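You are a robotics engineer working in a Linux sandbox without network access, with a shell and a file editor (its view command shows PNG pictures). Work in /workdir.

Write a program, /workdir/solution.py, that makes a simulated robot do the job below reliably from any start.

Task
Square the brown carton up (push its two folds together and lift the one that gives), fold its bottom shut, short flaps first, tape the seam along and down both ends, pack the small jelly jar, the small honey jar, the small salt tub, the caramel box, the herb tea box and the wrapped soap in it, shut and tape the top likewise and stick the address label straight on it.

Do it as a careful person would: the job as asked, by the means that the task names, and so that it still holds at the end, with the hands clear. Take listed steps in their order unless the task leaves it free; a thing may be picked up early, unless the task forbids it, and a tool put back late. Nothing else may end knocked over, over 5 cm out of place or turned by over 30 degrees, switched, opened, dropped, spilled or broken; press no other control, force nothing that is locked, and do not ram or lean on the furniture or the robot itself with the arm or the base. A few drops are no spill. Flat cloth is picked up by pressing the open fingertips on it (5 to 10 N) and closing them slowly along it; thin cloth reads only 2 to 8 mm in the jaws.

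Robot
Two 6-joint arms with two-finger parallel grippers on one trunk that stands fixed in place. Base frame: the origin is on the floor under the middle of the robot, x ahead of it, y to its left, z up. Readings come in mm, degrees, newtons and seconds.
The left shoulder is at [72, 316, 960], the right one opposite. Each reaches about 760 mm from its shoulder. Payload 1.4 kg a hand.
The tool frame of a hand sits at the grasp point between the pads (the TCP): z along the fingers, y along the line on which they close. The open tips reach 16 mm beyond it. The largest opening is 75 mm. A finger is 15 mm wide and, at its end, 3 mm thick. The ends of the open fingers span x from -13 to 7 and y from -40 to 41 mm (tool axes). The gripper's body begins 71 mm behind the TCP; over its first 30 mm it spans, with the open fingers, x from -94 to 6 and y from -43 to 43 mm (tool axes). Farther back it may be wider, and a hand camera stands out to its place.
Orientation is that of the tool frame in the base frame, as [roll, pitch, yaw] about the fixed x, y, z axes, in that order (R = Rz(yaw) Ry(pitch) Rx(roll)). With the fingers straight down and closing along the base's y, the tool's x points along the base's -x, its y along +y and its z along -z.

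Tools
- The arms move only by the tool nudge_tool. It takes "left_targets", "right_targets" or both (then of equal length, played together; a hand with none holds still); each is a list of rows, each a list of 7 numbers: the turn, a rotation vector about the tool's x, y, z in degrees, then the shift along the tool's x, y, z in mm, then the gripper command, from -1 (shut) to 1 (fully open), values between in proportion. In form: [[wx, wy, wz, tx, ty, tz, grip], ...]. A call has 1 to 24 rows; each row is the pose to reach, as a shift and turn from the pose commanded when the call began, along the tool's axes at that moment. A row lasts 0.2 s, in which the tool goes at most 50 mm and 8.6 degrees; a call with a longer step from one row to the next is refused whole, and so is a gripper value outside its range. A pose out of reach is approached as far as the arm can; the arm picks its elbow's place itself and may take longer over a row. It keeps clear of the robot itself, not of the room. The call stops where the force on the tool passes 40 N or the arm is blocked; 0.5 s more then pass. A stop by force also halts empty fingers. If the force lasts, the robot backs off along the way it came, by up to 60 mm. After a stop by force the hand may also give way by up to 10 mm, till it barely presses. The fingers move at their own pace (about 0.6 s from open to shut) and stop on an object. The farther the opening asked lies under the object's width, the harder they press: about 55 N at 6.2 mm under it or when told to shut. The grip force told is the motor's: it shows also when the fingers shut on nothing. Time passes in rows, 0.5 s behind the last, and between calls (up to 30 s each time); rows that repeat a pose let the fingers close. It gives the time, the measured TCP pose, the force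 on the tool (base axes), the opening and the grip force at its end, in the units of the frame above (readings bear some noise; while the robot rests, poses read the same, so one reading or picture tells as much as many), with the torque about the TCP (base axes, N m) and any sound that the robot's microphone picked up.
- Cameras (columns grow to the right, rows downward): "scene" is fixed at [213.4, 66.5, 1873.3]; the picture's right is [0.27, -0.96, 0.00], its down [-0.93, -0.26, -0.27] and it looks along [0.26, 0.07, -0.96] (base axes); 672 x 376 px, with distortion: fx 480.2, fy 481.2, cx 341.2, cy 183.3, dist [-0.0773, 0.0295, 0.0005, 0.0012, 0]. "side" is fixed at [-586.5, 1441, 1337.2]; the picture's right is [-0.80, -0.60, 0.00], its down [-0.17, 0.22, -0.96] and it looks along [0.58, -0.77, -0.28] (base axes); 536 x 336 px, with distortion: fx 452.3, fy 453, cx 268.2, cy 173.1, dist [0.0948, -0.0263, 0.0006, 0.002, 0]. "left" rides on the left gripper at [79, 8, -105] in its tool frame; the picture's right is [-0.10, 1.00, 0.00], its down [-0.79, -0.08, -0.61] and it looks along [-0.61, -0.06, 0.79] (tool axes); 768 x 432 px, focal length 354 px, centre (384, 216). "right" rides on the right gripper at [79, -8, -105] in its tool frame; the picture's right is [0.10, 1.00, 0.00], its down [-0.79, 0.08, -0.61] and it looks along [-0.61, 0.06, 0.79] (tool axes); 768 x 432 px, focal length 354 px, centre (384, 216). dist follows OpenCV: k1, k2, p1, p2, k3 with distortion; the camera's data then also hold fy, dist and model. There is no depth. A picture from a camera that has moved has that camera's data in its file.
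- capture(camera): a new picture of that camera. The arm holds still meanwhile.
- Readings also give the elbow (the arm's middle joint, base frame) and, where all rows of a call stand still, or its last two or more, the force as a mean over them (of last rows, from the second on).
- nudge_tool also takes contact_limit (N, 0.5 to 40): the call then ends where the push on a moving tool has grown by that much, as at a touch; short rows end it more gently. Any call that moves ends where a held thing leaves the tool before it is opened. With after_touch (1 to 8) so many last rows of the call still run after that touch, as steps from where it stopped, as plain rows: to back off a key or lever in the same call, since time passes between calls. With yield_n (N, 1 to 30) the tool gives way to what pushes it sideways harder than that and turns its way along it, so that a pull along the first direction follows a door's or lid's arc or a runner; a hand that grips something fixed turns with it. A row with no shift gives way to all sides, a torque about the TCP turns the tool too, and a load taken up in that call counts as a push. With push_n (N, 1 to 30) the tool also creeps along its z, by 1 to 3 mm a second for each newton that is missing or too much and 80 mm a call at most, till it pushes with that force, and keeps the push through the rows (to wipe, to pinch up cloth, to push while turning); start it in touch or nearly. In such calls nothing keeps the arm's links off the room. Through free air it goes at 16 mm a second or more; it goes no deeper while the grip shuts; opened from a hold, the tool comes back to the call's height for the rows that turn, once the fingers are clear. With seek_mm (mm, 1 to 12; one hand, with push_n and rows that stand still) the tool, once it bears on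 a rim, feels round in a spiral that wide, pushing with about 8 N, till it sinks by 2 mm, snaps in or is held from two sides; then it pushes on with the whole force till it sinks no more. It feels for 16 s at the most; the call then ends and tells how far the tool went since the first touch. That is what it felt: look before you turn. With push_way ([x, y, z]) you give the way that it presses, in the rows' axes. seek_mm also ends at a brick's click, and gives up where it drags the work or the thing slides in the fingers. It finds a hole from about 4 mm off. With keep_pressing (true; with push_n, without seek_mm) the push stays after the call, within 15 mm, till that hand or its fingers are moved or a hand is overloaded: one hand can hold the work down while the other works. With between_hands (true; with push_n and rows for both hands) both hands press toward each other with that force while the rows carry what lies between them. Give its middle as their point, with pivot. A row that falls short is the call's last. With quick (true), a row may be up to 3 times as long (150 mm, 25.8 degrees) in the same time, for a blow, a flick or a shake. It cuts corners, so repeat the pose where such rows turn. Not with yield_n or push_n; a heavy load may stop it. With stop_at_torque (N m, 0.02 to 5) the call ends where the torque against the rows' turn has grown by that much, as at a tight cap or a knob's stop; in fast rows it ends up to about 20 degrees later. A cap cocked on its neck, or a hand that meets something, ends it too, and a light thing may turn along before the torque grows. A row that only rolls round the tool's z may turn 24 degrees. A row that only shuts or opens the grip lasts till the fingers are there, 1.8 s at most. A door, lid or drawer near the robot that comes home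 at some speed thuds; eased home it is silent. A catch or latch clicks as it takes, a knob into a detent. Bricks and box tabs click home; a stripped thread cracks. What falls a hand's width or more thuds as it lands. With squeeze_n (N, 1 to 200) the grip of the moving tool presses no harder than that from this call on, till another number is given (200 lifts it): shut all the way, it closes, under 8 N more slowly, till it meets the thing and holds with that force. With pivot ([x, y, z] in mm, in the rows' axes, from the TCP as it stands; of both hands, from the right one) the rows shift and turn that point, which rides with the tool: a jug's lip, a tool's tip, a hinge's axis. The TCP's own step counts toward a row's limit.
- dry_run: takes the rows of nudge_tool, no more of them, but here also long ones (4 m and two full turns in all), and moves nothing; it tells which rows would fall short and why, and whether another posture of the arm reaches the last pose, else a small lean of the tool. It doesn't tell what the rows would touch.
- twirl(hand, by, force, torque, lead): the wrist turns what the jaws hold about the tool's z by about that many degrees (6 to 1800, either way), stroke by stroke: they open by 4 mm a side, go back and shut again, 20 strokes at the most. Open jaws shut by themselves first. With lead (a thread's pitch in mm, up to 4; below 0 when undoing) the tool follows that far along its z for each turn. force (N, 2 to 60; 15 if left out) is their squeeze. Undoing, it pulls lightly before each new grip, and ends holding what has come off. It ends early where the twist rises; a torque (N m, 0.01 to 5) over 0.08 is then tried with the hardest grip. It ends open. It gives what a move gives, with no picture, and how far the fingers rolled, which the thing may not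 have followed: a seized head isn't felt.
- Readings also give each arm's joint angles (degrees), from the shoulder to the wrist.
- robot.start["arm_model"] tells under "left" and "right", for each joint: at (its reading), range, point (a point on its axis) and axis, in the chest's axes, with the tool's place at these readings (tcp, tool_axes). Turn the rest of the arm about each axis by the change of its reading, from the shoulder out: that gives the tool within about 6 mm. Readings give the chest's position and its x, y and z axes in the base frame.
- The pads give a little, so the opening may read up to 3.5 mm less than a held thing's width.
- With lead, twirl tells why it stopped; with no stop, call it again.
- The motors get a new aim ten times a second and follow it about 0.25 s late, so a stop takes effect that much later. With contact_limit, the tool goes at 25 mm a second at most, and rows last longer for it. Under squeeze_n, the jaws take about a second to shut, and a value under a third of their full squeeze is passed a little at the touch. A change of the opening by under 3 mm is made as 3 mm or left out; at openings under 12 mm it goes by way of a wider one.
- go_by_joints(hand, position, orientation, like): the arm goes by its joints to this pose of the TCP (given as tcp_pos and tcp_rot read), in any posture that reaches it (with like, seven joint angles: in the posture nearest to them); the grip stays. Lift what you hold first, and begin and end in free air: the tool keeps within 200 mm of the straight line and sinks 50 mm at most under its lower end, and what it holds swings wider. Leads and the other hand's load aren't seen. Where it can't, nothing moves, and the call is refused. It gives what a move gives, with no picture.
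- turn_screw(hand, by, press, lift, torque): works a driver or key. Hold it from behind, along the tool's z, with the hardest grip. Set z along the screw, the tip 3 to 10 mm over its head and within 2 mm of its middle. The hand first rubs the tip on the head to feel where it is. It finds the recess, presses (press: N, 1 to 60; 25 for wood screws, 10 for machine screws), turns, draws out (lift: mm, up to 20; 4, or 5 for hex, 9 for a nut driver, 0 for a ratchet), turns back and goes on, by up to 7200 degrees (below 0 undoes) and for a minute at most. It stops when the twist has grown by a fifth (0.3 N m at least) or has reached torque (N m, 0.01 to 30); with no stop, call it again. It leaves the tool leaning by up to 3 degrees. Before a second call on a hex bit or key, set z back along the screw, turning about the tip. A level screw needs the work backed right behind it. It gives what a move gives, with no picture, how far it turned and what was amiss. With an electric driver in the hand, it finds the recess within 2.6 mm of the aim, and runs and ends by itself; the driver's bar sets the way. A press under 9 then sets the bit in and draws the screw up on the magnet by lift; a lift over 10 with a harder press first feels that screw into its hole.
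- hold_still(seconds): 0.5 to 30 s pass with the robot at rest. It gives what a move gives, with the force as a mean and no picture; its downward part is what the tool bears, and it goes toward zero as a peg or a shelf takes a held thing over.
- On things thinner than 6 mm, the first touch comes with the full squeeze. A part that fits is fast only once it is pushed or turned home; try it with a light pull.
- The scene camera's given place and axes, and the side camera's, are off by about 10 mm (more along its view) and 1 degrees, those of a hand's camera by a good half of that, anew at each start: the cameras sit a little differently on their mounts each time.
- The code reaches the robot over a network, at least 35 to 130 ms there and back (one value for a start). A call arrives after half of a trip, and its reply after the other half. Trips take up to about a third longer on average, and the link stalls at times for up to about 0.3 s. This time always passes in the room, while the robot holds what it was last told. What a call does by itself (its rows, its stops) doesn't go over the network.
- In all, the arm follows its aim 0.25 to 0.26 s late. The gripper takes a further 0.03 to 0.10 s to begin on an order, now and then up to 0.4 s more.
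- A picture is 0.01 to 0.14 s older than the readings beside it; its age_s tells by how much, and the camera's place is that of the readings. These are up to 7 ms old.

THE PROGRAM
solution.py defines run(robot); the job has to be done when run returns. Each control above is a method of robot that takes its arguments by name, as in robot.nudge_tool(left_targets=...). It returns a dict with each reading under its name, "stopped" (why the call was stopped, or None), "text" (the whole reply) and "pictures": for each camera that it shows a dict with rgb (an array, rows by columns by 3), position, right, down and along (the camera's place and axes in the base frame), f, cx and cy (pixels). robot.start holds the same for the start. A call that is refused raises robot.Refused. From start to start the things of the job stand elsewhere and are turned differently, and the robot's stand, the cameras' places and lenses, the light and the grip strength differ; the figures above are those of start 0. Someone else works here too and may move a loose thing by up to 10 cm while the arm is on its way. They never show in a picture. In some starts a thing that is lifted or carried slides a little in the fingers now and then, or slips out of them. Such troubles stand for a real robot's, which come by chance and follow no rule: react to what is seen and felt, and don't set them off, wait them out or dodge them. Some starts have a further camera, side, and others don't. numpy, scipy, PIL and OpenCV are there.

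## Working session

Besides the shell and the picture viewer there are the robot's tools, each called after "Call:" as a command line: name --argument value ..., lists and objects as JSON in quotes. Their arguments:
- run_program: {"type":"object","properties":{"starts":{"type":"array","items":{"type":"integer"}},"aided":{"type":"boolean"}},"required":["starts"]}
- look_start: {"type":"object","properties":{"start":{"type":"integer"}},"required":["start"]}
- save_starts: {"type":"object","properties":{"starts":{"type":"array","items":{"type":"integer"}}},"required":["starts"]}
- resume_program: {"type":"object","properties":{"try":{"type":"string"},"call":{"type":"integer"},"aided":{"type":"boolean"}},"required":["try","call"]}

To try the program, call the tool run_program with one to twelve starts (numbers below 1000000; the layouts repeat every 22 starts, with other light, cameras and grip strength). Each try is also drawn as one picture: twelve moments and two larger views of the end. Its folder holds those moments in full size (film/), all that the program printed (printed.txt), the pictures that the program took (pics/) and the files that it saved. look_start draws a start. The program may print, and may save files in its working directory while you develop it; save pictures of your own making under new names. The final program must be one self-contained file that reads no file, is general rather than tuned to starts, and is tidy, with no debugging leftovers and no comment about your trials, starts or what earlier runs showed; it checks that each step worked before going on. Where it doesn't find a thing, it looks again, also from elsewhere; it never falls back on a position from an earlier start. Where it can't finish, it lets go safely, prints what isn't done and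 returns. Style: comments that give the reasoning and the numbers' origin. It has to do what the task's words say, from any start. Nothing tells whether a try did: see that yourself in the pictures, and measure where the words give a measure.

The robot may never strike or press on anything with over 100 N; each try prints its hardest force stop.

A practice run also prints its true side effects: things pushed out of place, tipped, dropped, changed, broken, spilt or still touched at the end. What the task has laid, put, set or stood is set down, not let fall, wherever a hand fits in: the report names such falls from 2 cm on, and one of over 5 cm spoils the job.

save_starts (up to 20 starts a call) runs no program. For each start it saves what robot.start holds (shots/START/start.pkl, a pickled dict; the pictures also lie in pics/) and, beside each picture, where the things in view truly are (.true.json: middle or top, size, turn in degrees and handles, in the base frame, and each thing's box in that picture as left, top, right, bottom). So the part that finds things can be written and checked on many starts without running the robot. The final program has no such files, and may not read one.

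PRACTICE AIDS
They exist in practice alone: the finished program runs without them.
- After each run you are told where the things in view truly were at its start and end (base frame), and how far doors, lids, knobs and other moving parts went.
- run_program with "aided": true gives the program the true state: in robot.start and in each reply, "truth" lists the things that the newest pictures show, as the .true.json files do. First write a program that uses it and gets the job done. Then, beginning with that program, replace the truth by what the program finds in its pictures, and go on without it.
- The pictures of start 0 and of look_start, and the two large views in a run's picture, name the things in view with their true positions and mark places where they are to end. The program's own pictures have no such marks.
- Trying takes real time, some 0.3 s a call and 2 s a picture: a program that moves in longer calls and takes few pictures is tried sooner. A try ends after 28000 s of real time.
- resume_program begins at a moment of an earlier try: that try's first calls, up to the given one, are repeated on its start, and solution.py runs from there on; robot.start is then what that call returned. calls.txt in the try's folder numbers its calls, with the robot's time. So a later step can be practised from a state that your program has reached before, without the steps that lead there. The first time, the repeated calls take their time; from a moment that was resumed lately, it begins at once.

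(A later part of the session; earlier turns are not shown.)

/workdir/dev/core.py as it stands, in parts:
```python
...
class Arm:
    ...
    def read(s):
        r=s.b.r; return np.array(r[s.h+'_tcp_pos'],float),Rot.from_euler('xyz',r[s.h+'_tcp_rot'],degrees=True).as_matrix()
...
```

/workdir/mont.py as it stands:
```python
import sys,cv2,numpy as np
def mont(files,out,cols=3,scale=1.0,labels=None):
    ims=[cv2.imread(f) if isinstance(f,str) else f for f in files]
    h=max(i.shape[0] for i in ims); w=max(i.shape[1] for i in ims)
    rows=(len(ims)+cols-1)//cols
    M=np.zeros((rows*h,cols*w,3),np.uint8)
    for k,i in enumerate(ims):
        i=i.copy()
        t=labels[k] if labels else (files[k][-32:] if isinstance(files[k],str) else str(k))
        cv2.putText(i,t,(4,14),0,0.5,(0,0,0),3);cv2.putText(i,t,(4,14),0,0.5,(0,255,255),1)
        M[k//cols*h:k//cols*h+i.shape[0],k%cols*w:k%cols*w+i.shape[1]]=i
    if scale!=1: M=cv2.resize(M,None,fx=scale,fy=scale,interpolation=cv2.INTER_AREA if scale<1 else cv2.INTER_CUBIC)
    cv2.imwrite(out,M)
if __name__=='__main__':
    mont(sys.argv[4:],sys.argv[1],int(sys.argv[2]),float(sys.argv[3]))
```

View /workdir/v/tapes_136_0.png

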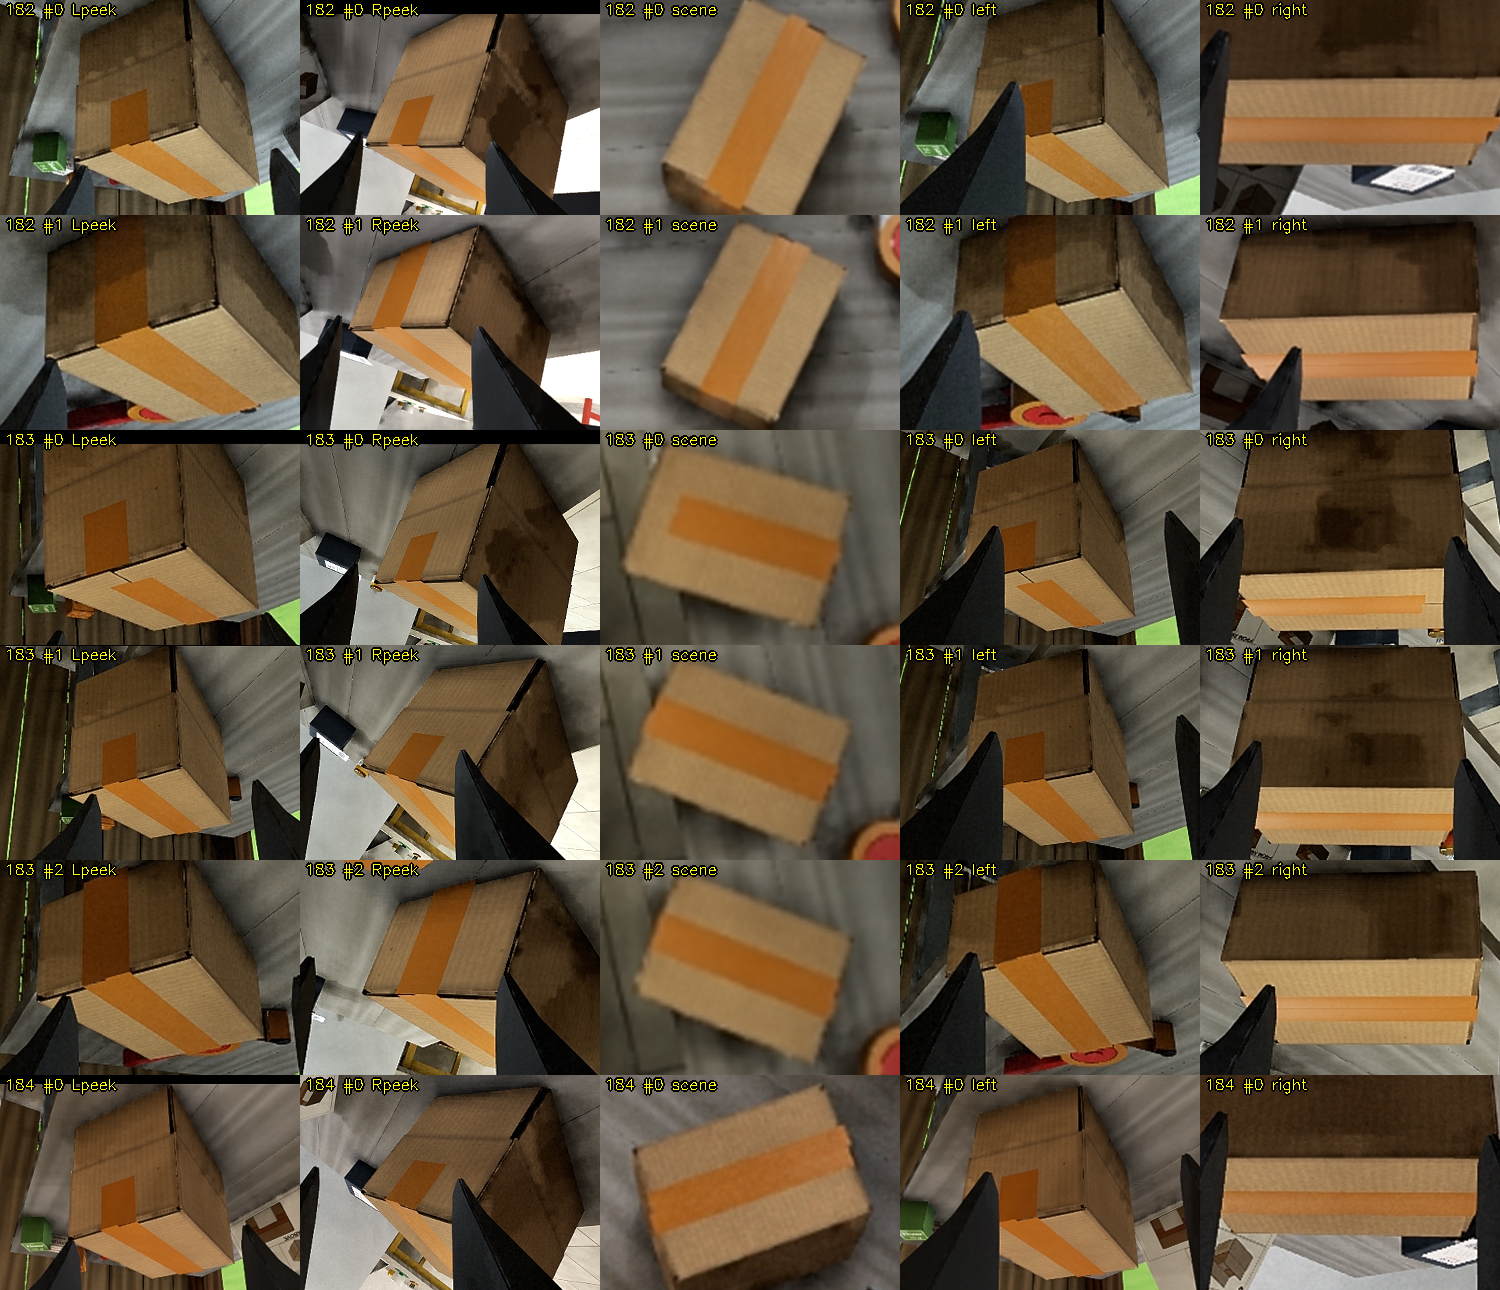

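View /workdir/v/tapes_136_1.png

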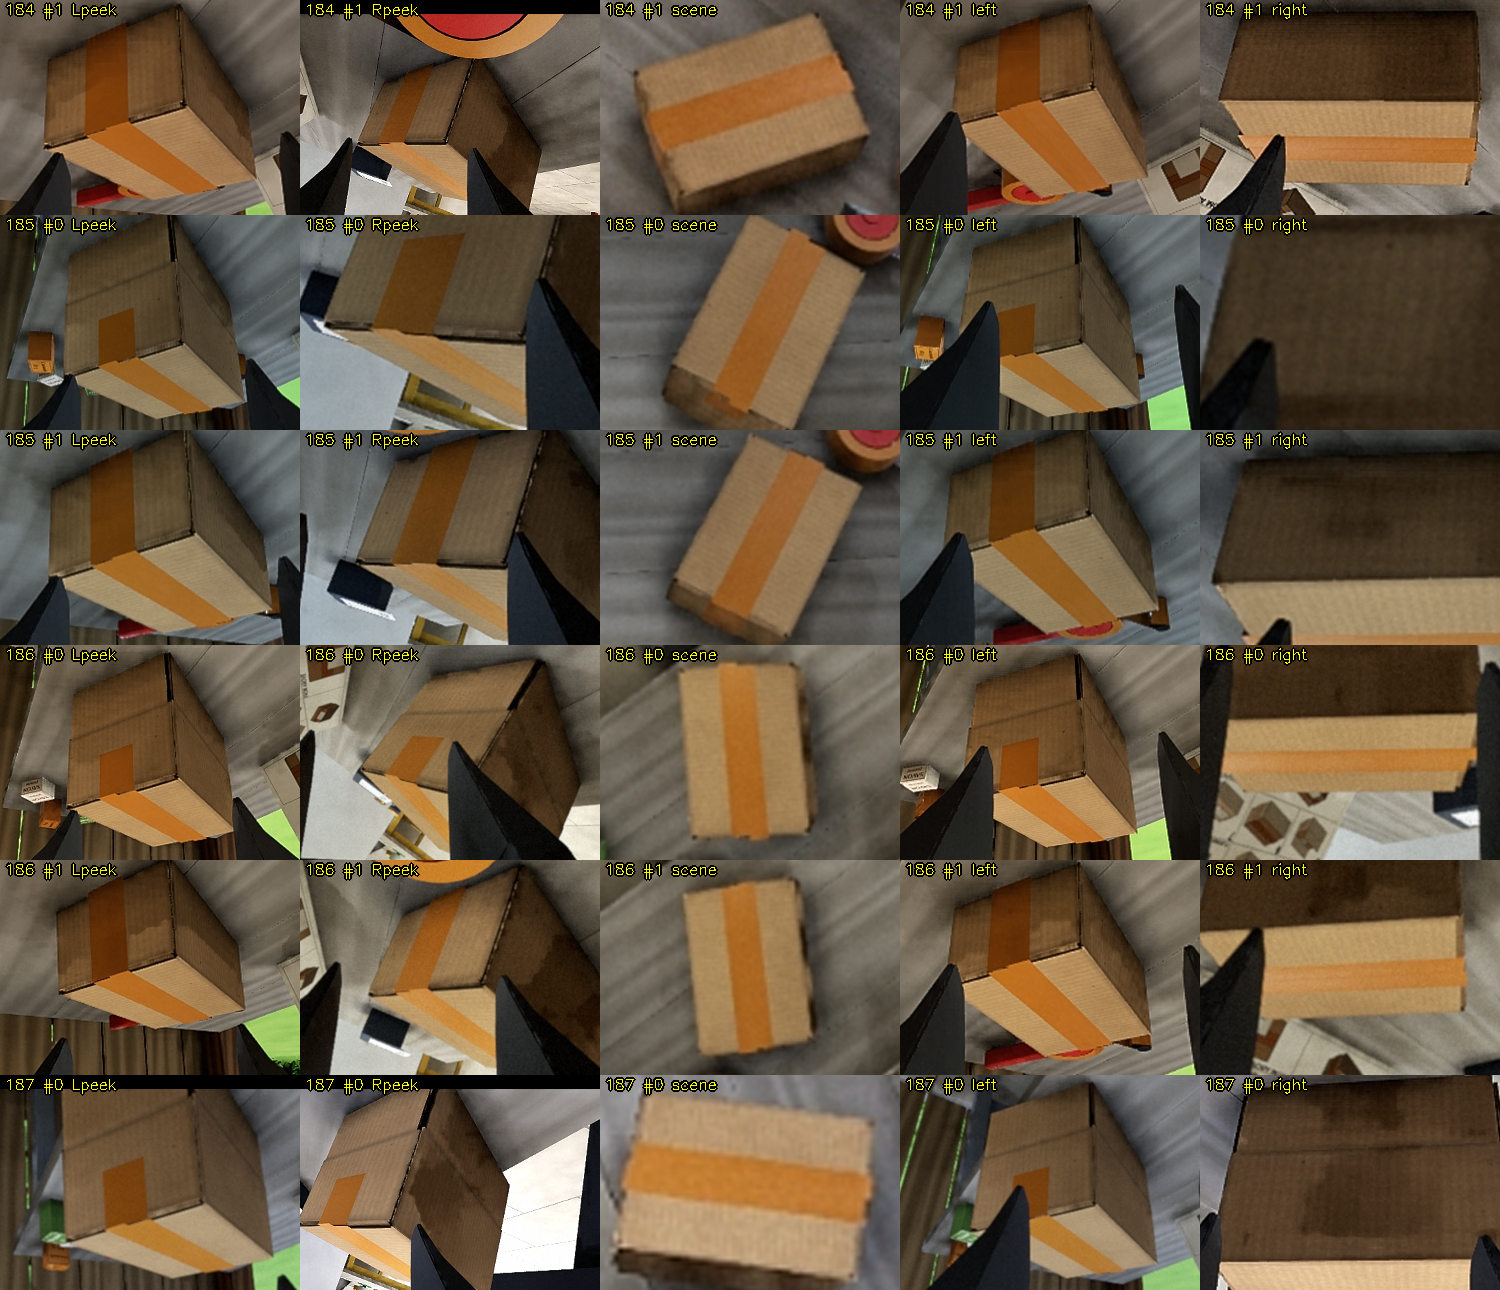

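View /workdir/v/tapes_136_2.png

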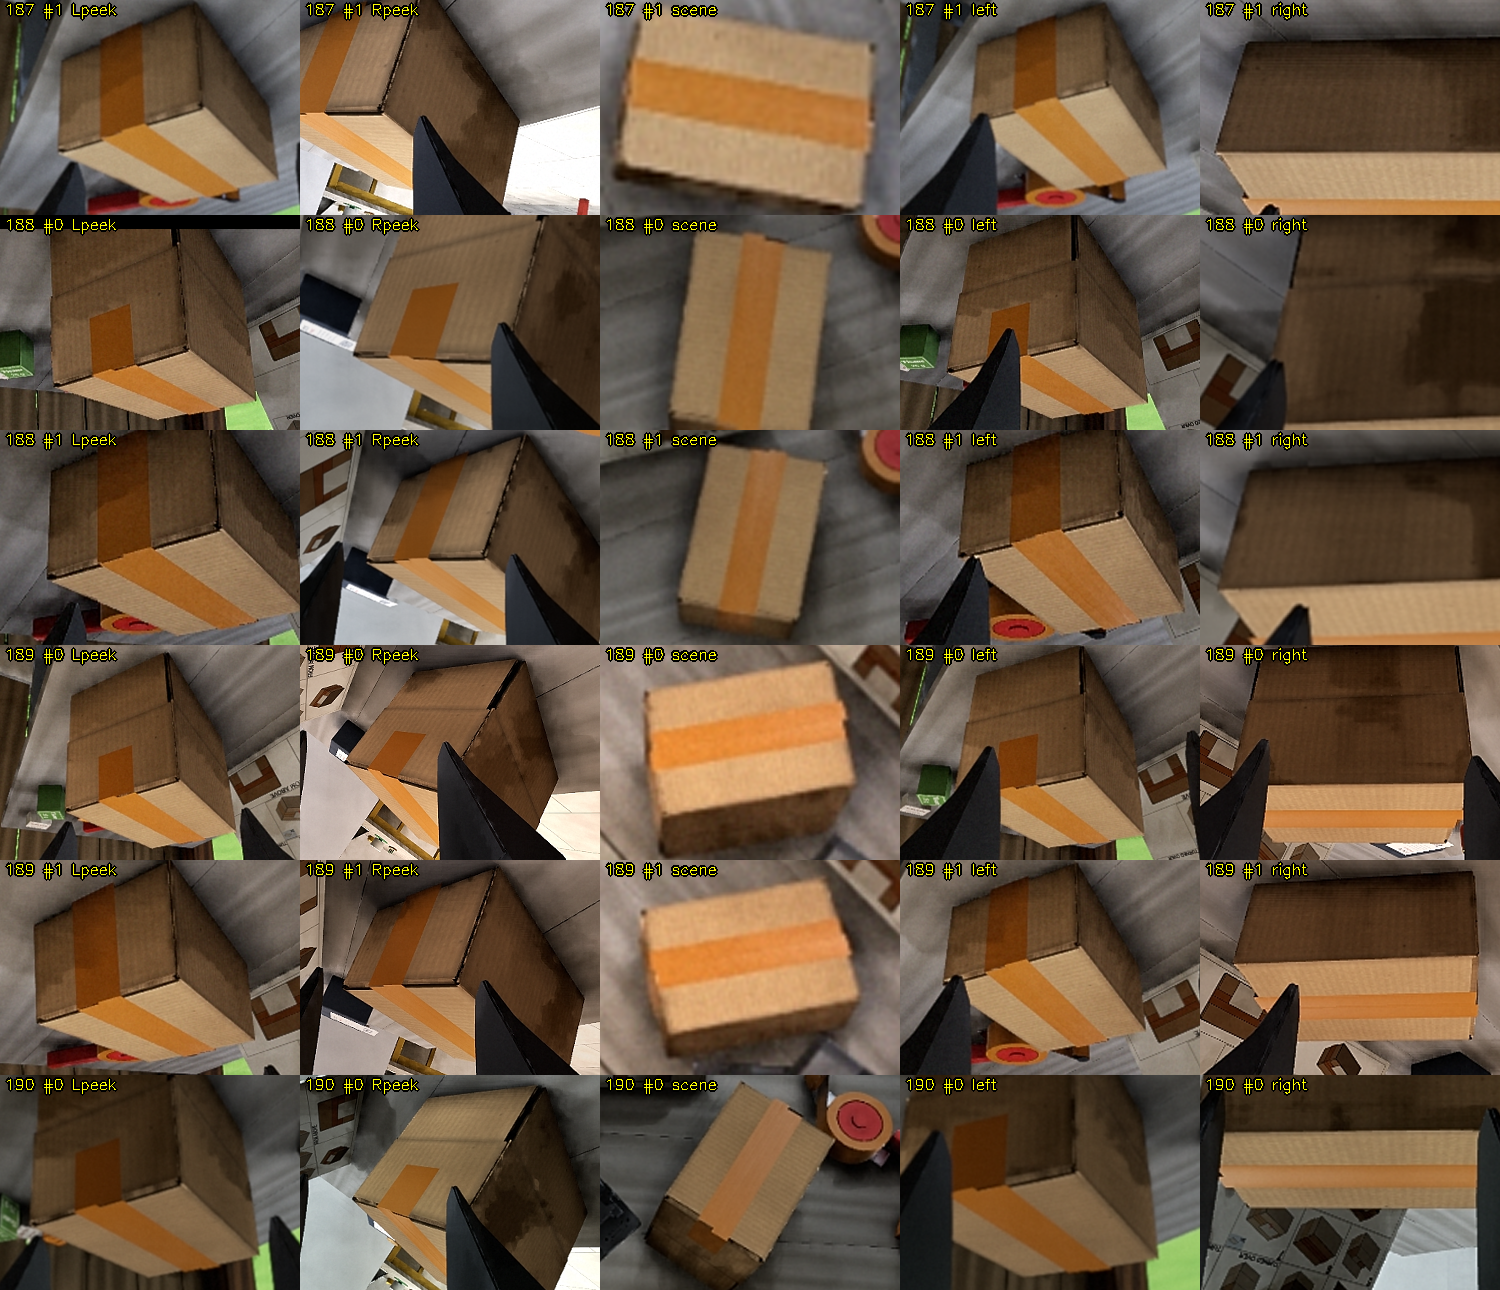

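View /workdir/v/tapes_136_3.png

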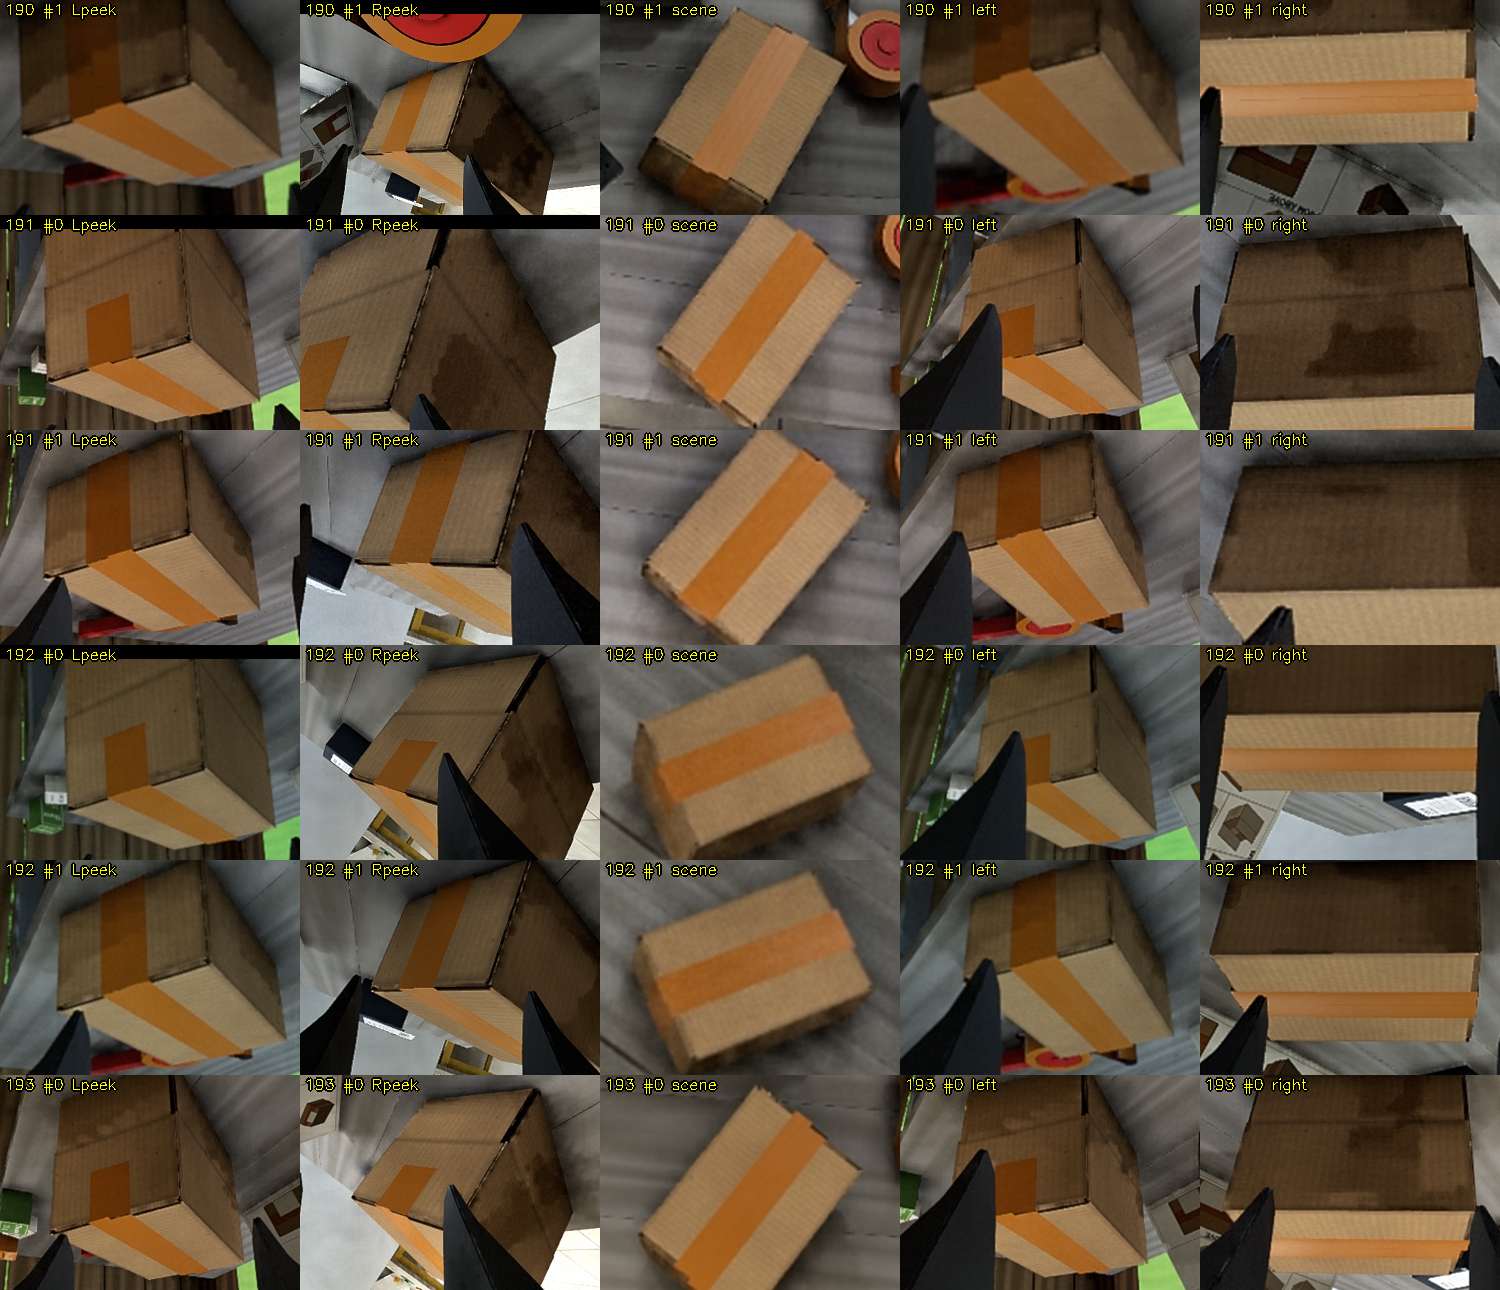

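View /workdir/v/tapes_136_4.png

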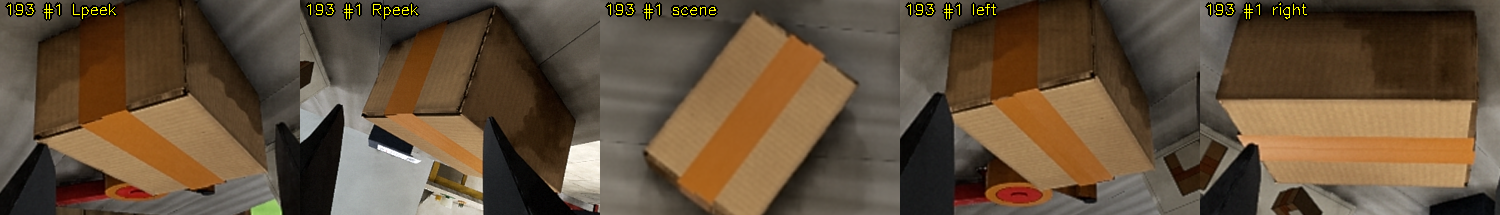

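```bash
cd /workdir && ls runs/136_start192 | head; head -3 runs/136_start192/calls.txt | cut -c1-250; for d in runs/136_start*; do echo $d $(grep -ci "held thing left" $d/calls.txt) $(grep -ci "thud" $d/calls.txt) $(grep -ci "stop" $d/calls.txt); done; grep -ih "stop" runs/136_start*/calls.txt | cut -c1-200 | sed 's/^[0-9 .:#]*//' | awk '{$1="";print}' | cut -c1-120 | sort | uniq -c | sort -rn | head; ls runs/136_start192/pics | awk -F_ '$1>560 && $1<720' | grep png | tr '\n' ' '
```

```text
calls.txt
film
film.png
pics
printed.txt
solution.py
1 2.4 s nudge_tool
2 2.4 s capture
3 2.5 s capture
runs/136_start182 0 0 0
runs/136_start183 0 0 0
runs/136_start184 0 0 0
runs/136_start185 0 0 0
runs/136_start186 0 0 0
runs/136_start187 0 0 0
runs/136_start188 0 0 0
runs/136_start189 0 0 0
runs/136_start190 0 0 0
runs/136_start191 0 0 0
runs/136_start192 0 0 0
runs/136_start193 0 0 0
563_scene.png 564_right.png 565_left.png 582_scene.png 583_left.png 584_right.png 595_scene.png 596_right.png 599_scene.png 600_right.png 615_scene.png 616_left.png 617_right.png 631_scene.png 632_left.png 633_right.png 647_scene.png 648_right.png 666_scene.png 667_left.png 680_scene.png 681_left.png 682_right.png 684_scene.png 685_right.png 688_scene.png 689_right.png 698_scene.png 699_right.png 704_scene.png 705_left.png 
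```

View /workdir/runs/136_start192/film.png

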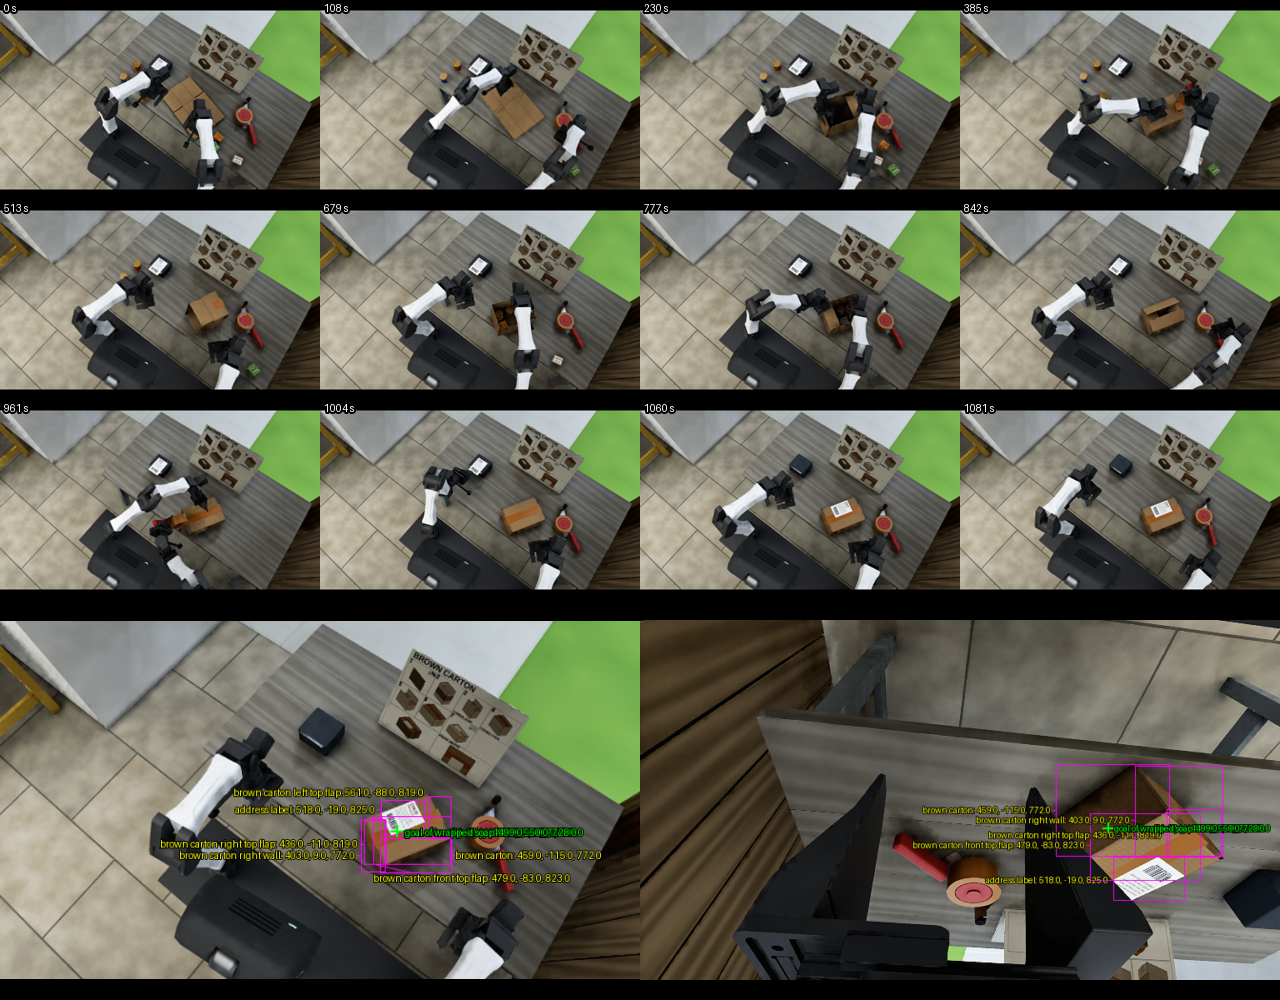

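```bash
cd /workdir && python3 - <<'E'
import cv2
from mont import mont
fs=['595_scene','600_right','615_scene','616_left','617_right','631_scene','632_left','633_right','648_right']
mont([cv2.resize(cv2.imread(f'runs/136_start192/pics/{f}.png'),(512,288)) for f in fs],'v/soap192.png',3,1,fs)
E
```

```text
(no output)
```

View /workdir/v/soap192.png

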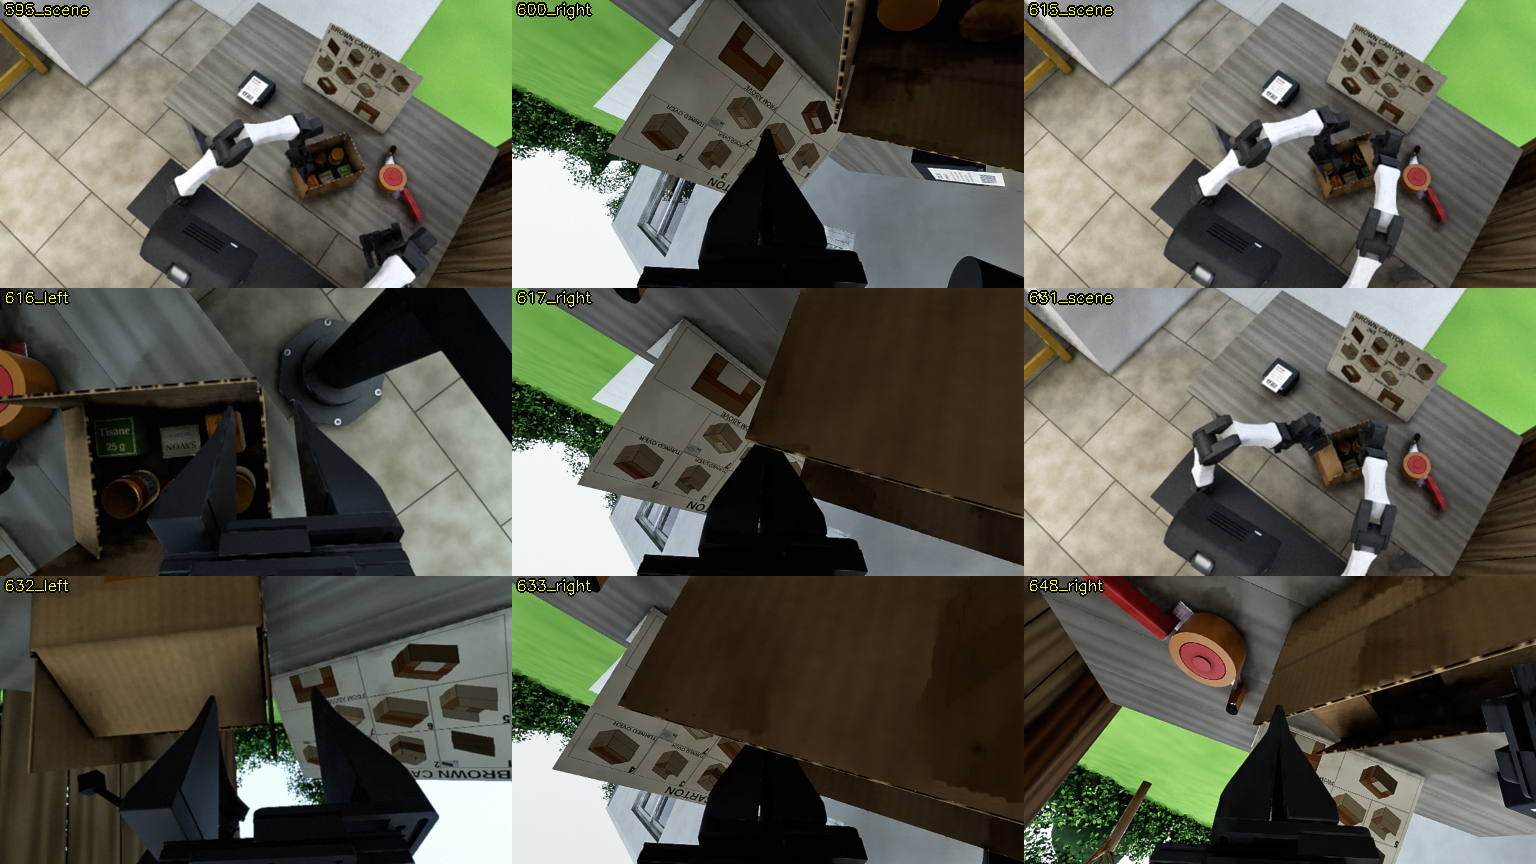

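```bash
cd /workdir && cmp solution.py final_136.py && cmp solution.py runs/136_start193/solution.py && echo same; grep -n "^import\|^from" solution.py; grep -niE "trial|\btries\b|\bstarts?\b|earlier|debug|truth|TODO|\bopen\(|imread|imwrite|pickle|print\(" solution.py | cut -c1-170; awk 'length>135{print FILENAME":"NR": "length}' solution.py; sed -n 1,40p solution.py; python3 - <<'E'
import ast,re
s=open('/workdir/solution.py').read(); t=ast.parse(s)
for n in ast.walk(t):
    if isinstance(n,(ast.FunctionDef,ast.ClassDef)) and not n.name.startswith('__') and len(re.findall(r'\b'+n.name+r'\b',s))<2: print('unused',n.name)
for n in t.body:
    if isinstance(n,ast.Assign):
        for x in ast.walk(n.targets[0]):
            if isinstance(x,ast.Name) and len(re.findall(r'\b'+x.id+r'\b',s))<2: print('unused const',x.id)
E
```

```text
same
1:import re
2:from contextlib import suppress
4:import cv2
5:import numpy as np
6:from scipy.spatial import ConvexHull
7:from scipy.spatial.transform import Rotation
72:def climb(starts, steps, merit):
73:    """The best x, with its merit, that these steps lead to from any start, one or two at a time. merit rates rows of x."""
76:    for x in starts:
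114:# The arms. Link lengths and joint ranges are those of robot.start["arm_model"].
396:            start = p0 + R0 @ point
397:            to = start if to is None else to
404:            count = rows or max(1, int(np.ceil(max(norm(to - start) / step, norm(p - p0) / step, norm(spin) / turn,
409:                q = qa + (qb - qa) * t if by_joints else self.motors(start + (to - start) * t - Rt @ point, Rt, now)
417:        self.robot, self.reading = robot, robot.start
686:    yaws, turns = (0,), (0,)  # the headings that a search tries, and those that the fits after it add
1203:    before, trials = thing.x, [(False, 0, 0, thing.x)]
1206:        if thing.score < 0.015 or max(trial[:2] for trial in trials) > (True, thing.enough[0] + 0.12):
1211:            trials.append((thing.confirm(views, bot.things, pose + Z * turn), thing.support, thing.found, thing.x))
1213:    good, thing.support, thing.found, x = max(trials, key=lambda trial: trial[:2])
1366:    With so little outline a fit may settle beside the truth, so it is begun from several poses.
2120:def bend_long(bot, arm, start):
2123:    bot.go(arm, plough(carton, key, A, start, along)[0] + Z * 35 + crease(carton, key)[1] * 8, A, -1, point=TIP)
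2124:    bot.creep(arm, [(p, None, None, f * np.clip((angle - start + 8) / 30, 0, 0.8)) for angle in np.linspace(start - 10, 92, 7)
2772:    starts = [np.r_[cell, -cell[0] / 4, across, 4] for across in (-10, 0, 10)]
2773:    x, best = climb(starts, (2, 2, 5, 2, 2, 2), merit)
3023:            print(f'Stopped: {trouble}. Not done: ' + ', '.join(name for name, _ in STEPS[i:]) + '.')
solution.py:954: 136
solution.py:1001: 137
solution.py:1643: 136
solution.py:2681: 136
solution.py:2710: 136
import re
from contextlib import suppress

import cv2
import numpy as np
from scipy.spatial import ConvexHull
from scipy.spatial.transform import Rotation

# =====================================================================================
# Geometry. Lengths are in mm, angles in degrees, forces in N, all in the base frame.
# =====================================================================================
X, Y, Z = np.eye(3)
LEVEL = np.array([1.0, 1.0, 0.0])
TABLE = 720.0  # height of the packing table


class Failed(Exception):
    """A step could not be done or did not take."""


def V(*a):
    return np.array(a, float)


def norm(v):
    return np.linalg.norm(v, axis=-1)


def unit(v):
    return np.asarray(v, float) / norm(v)[..., None]


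def cosd(a):
    return np.cos(np.radians(a))


def sind(a):
    return np.sin(np.radians(a))
```

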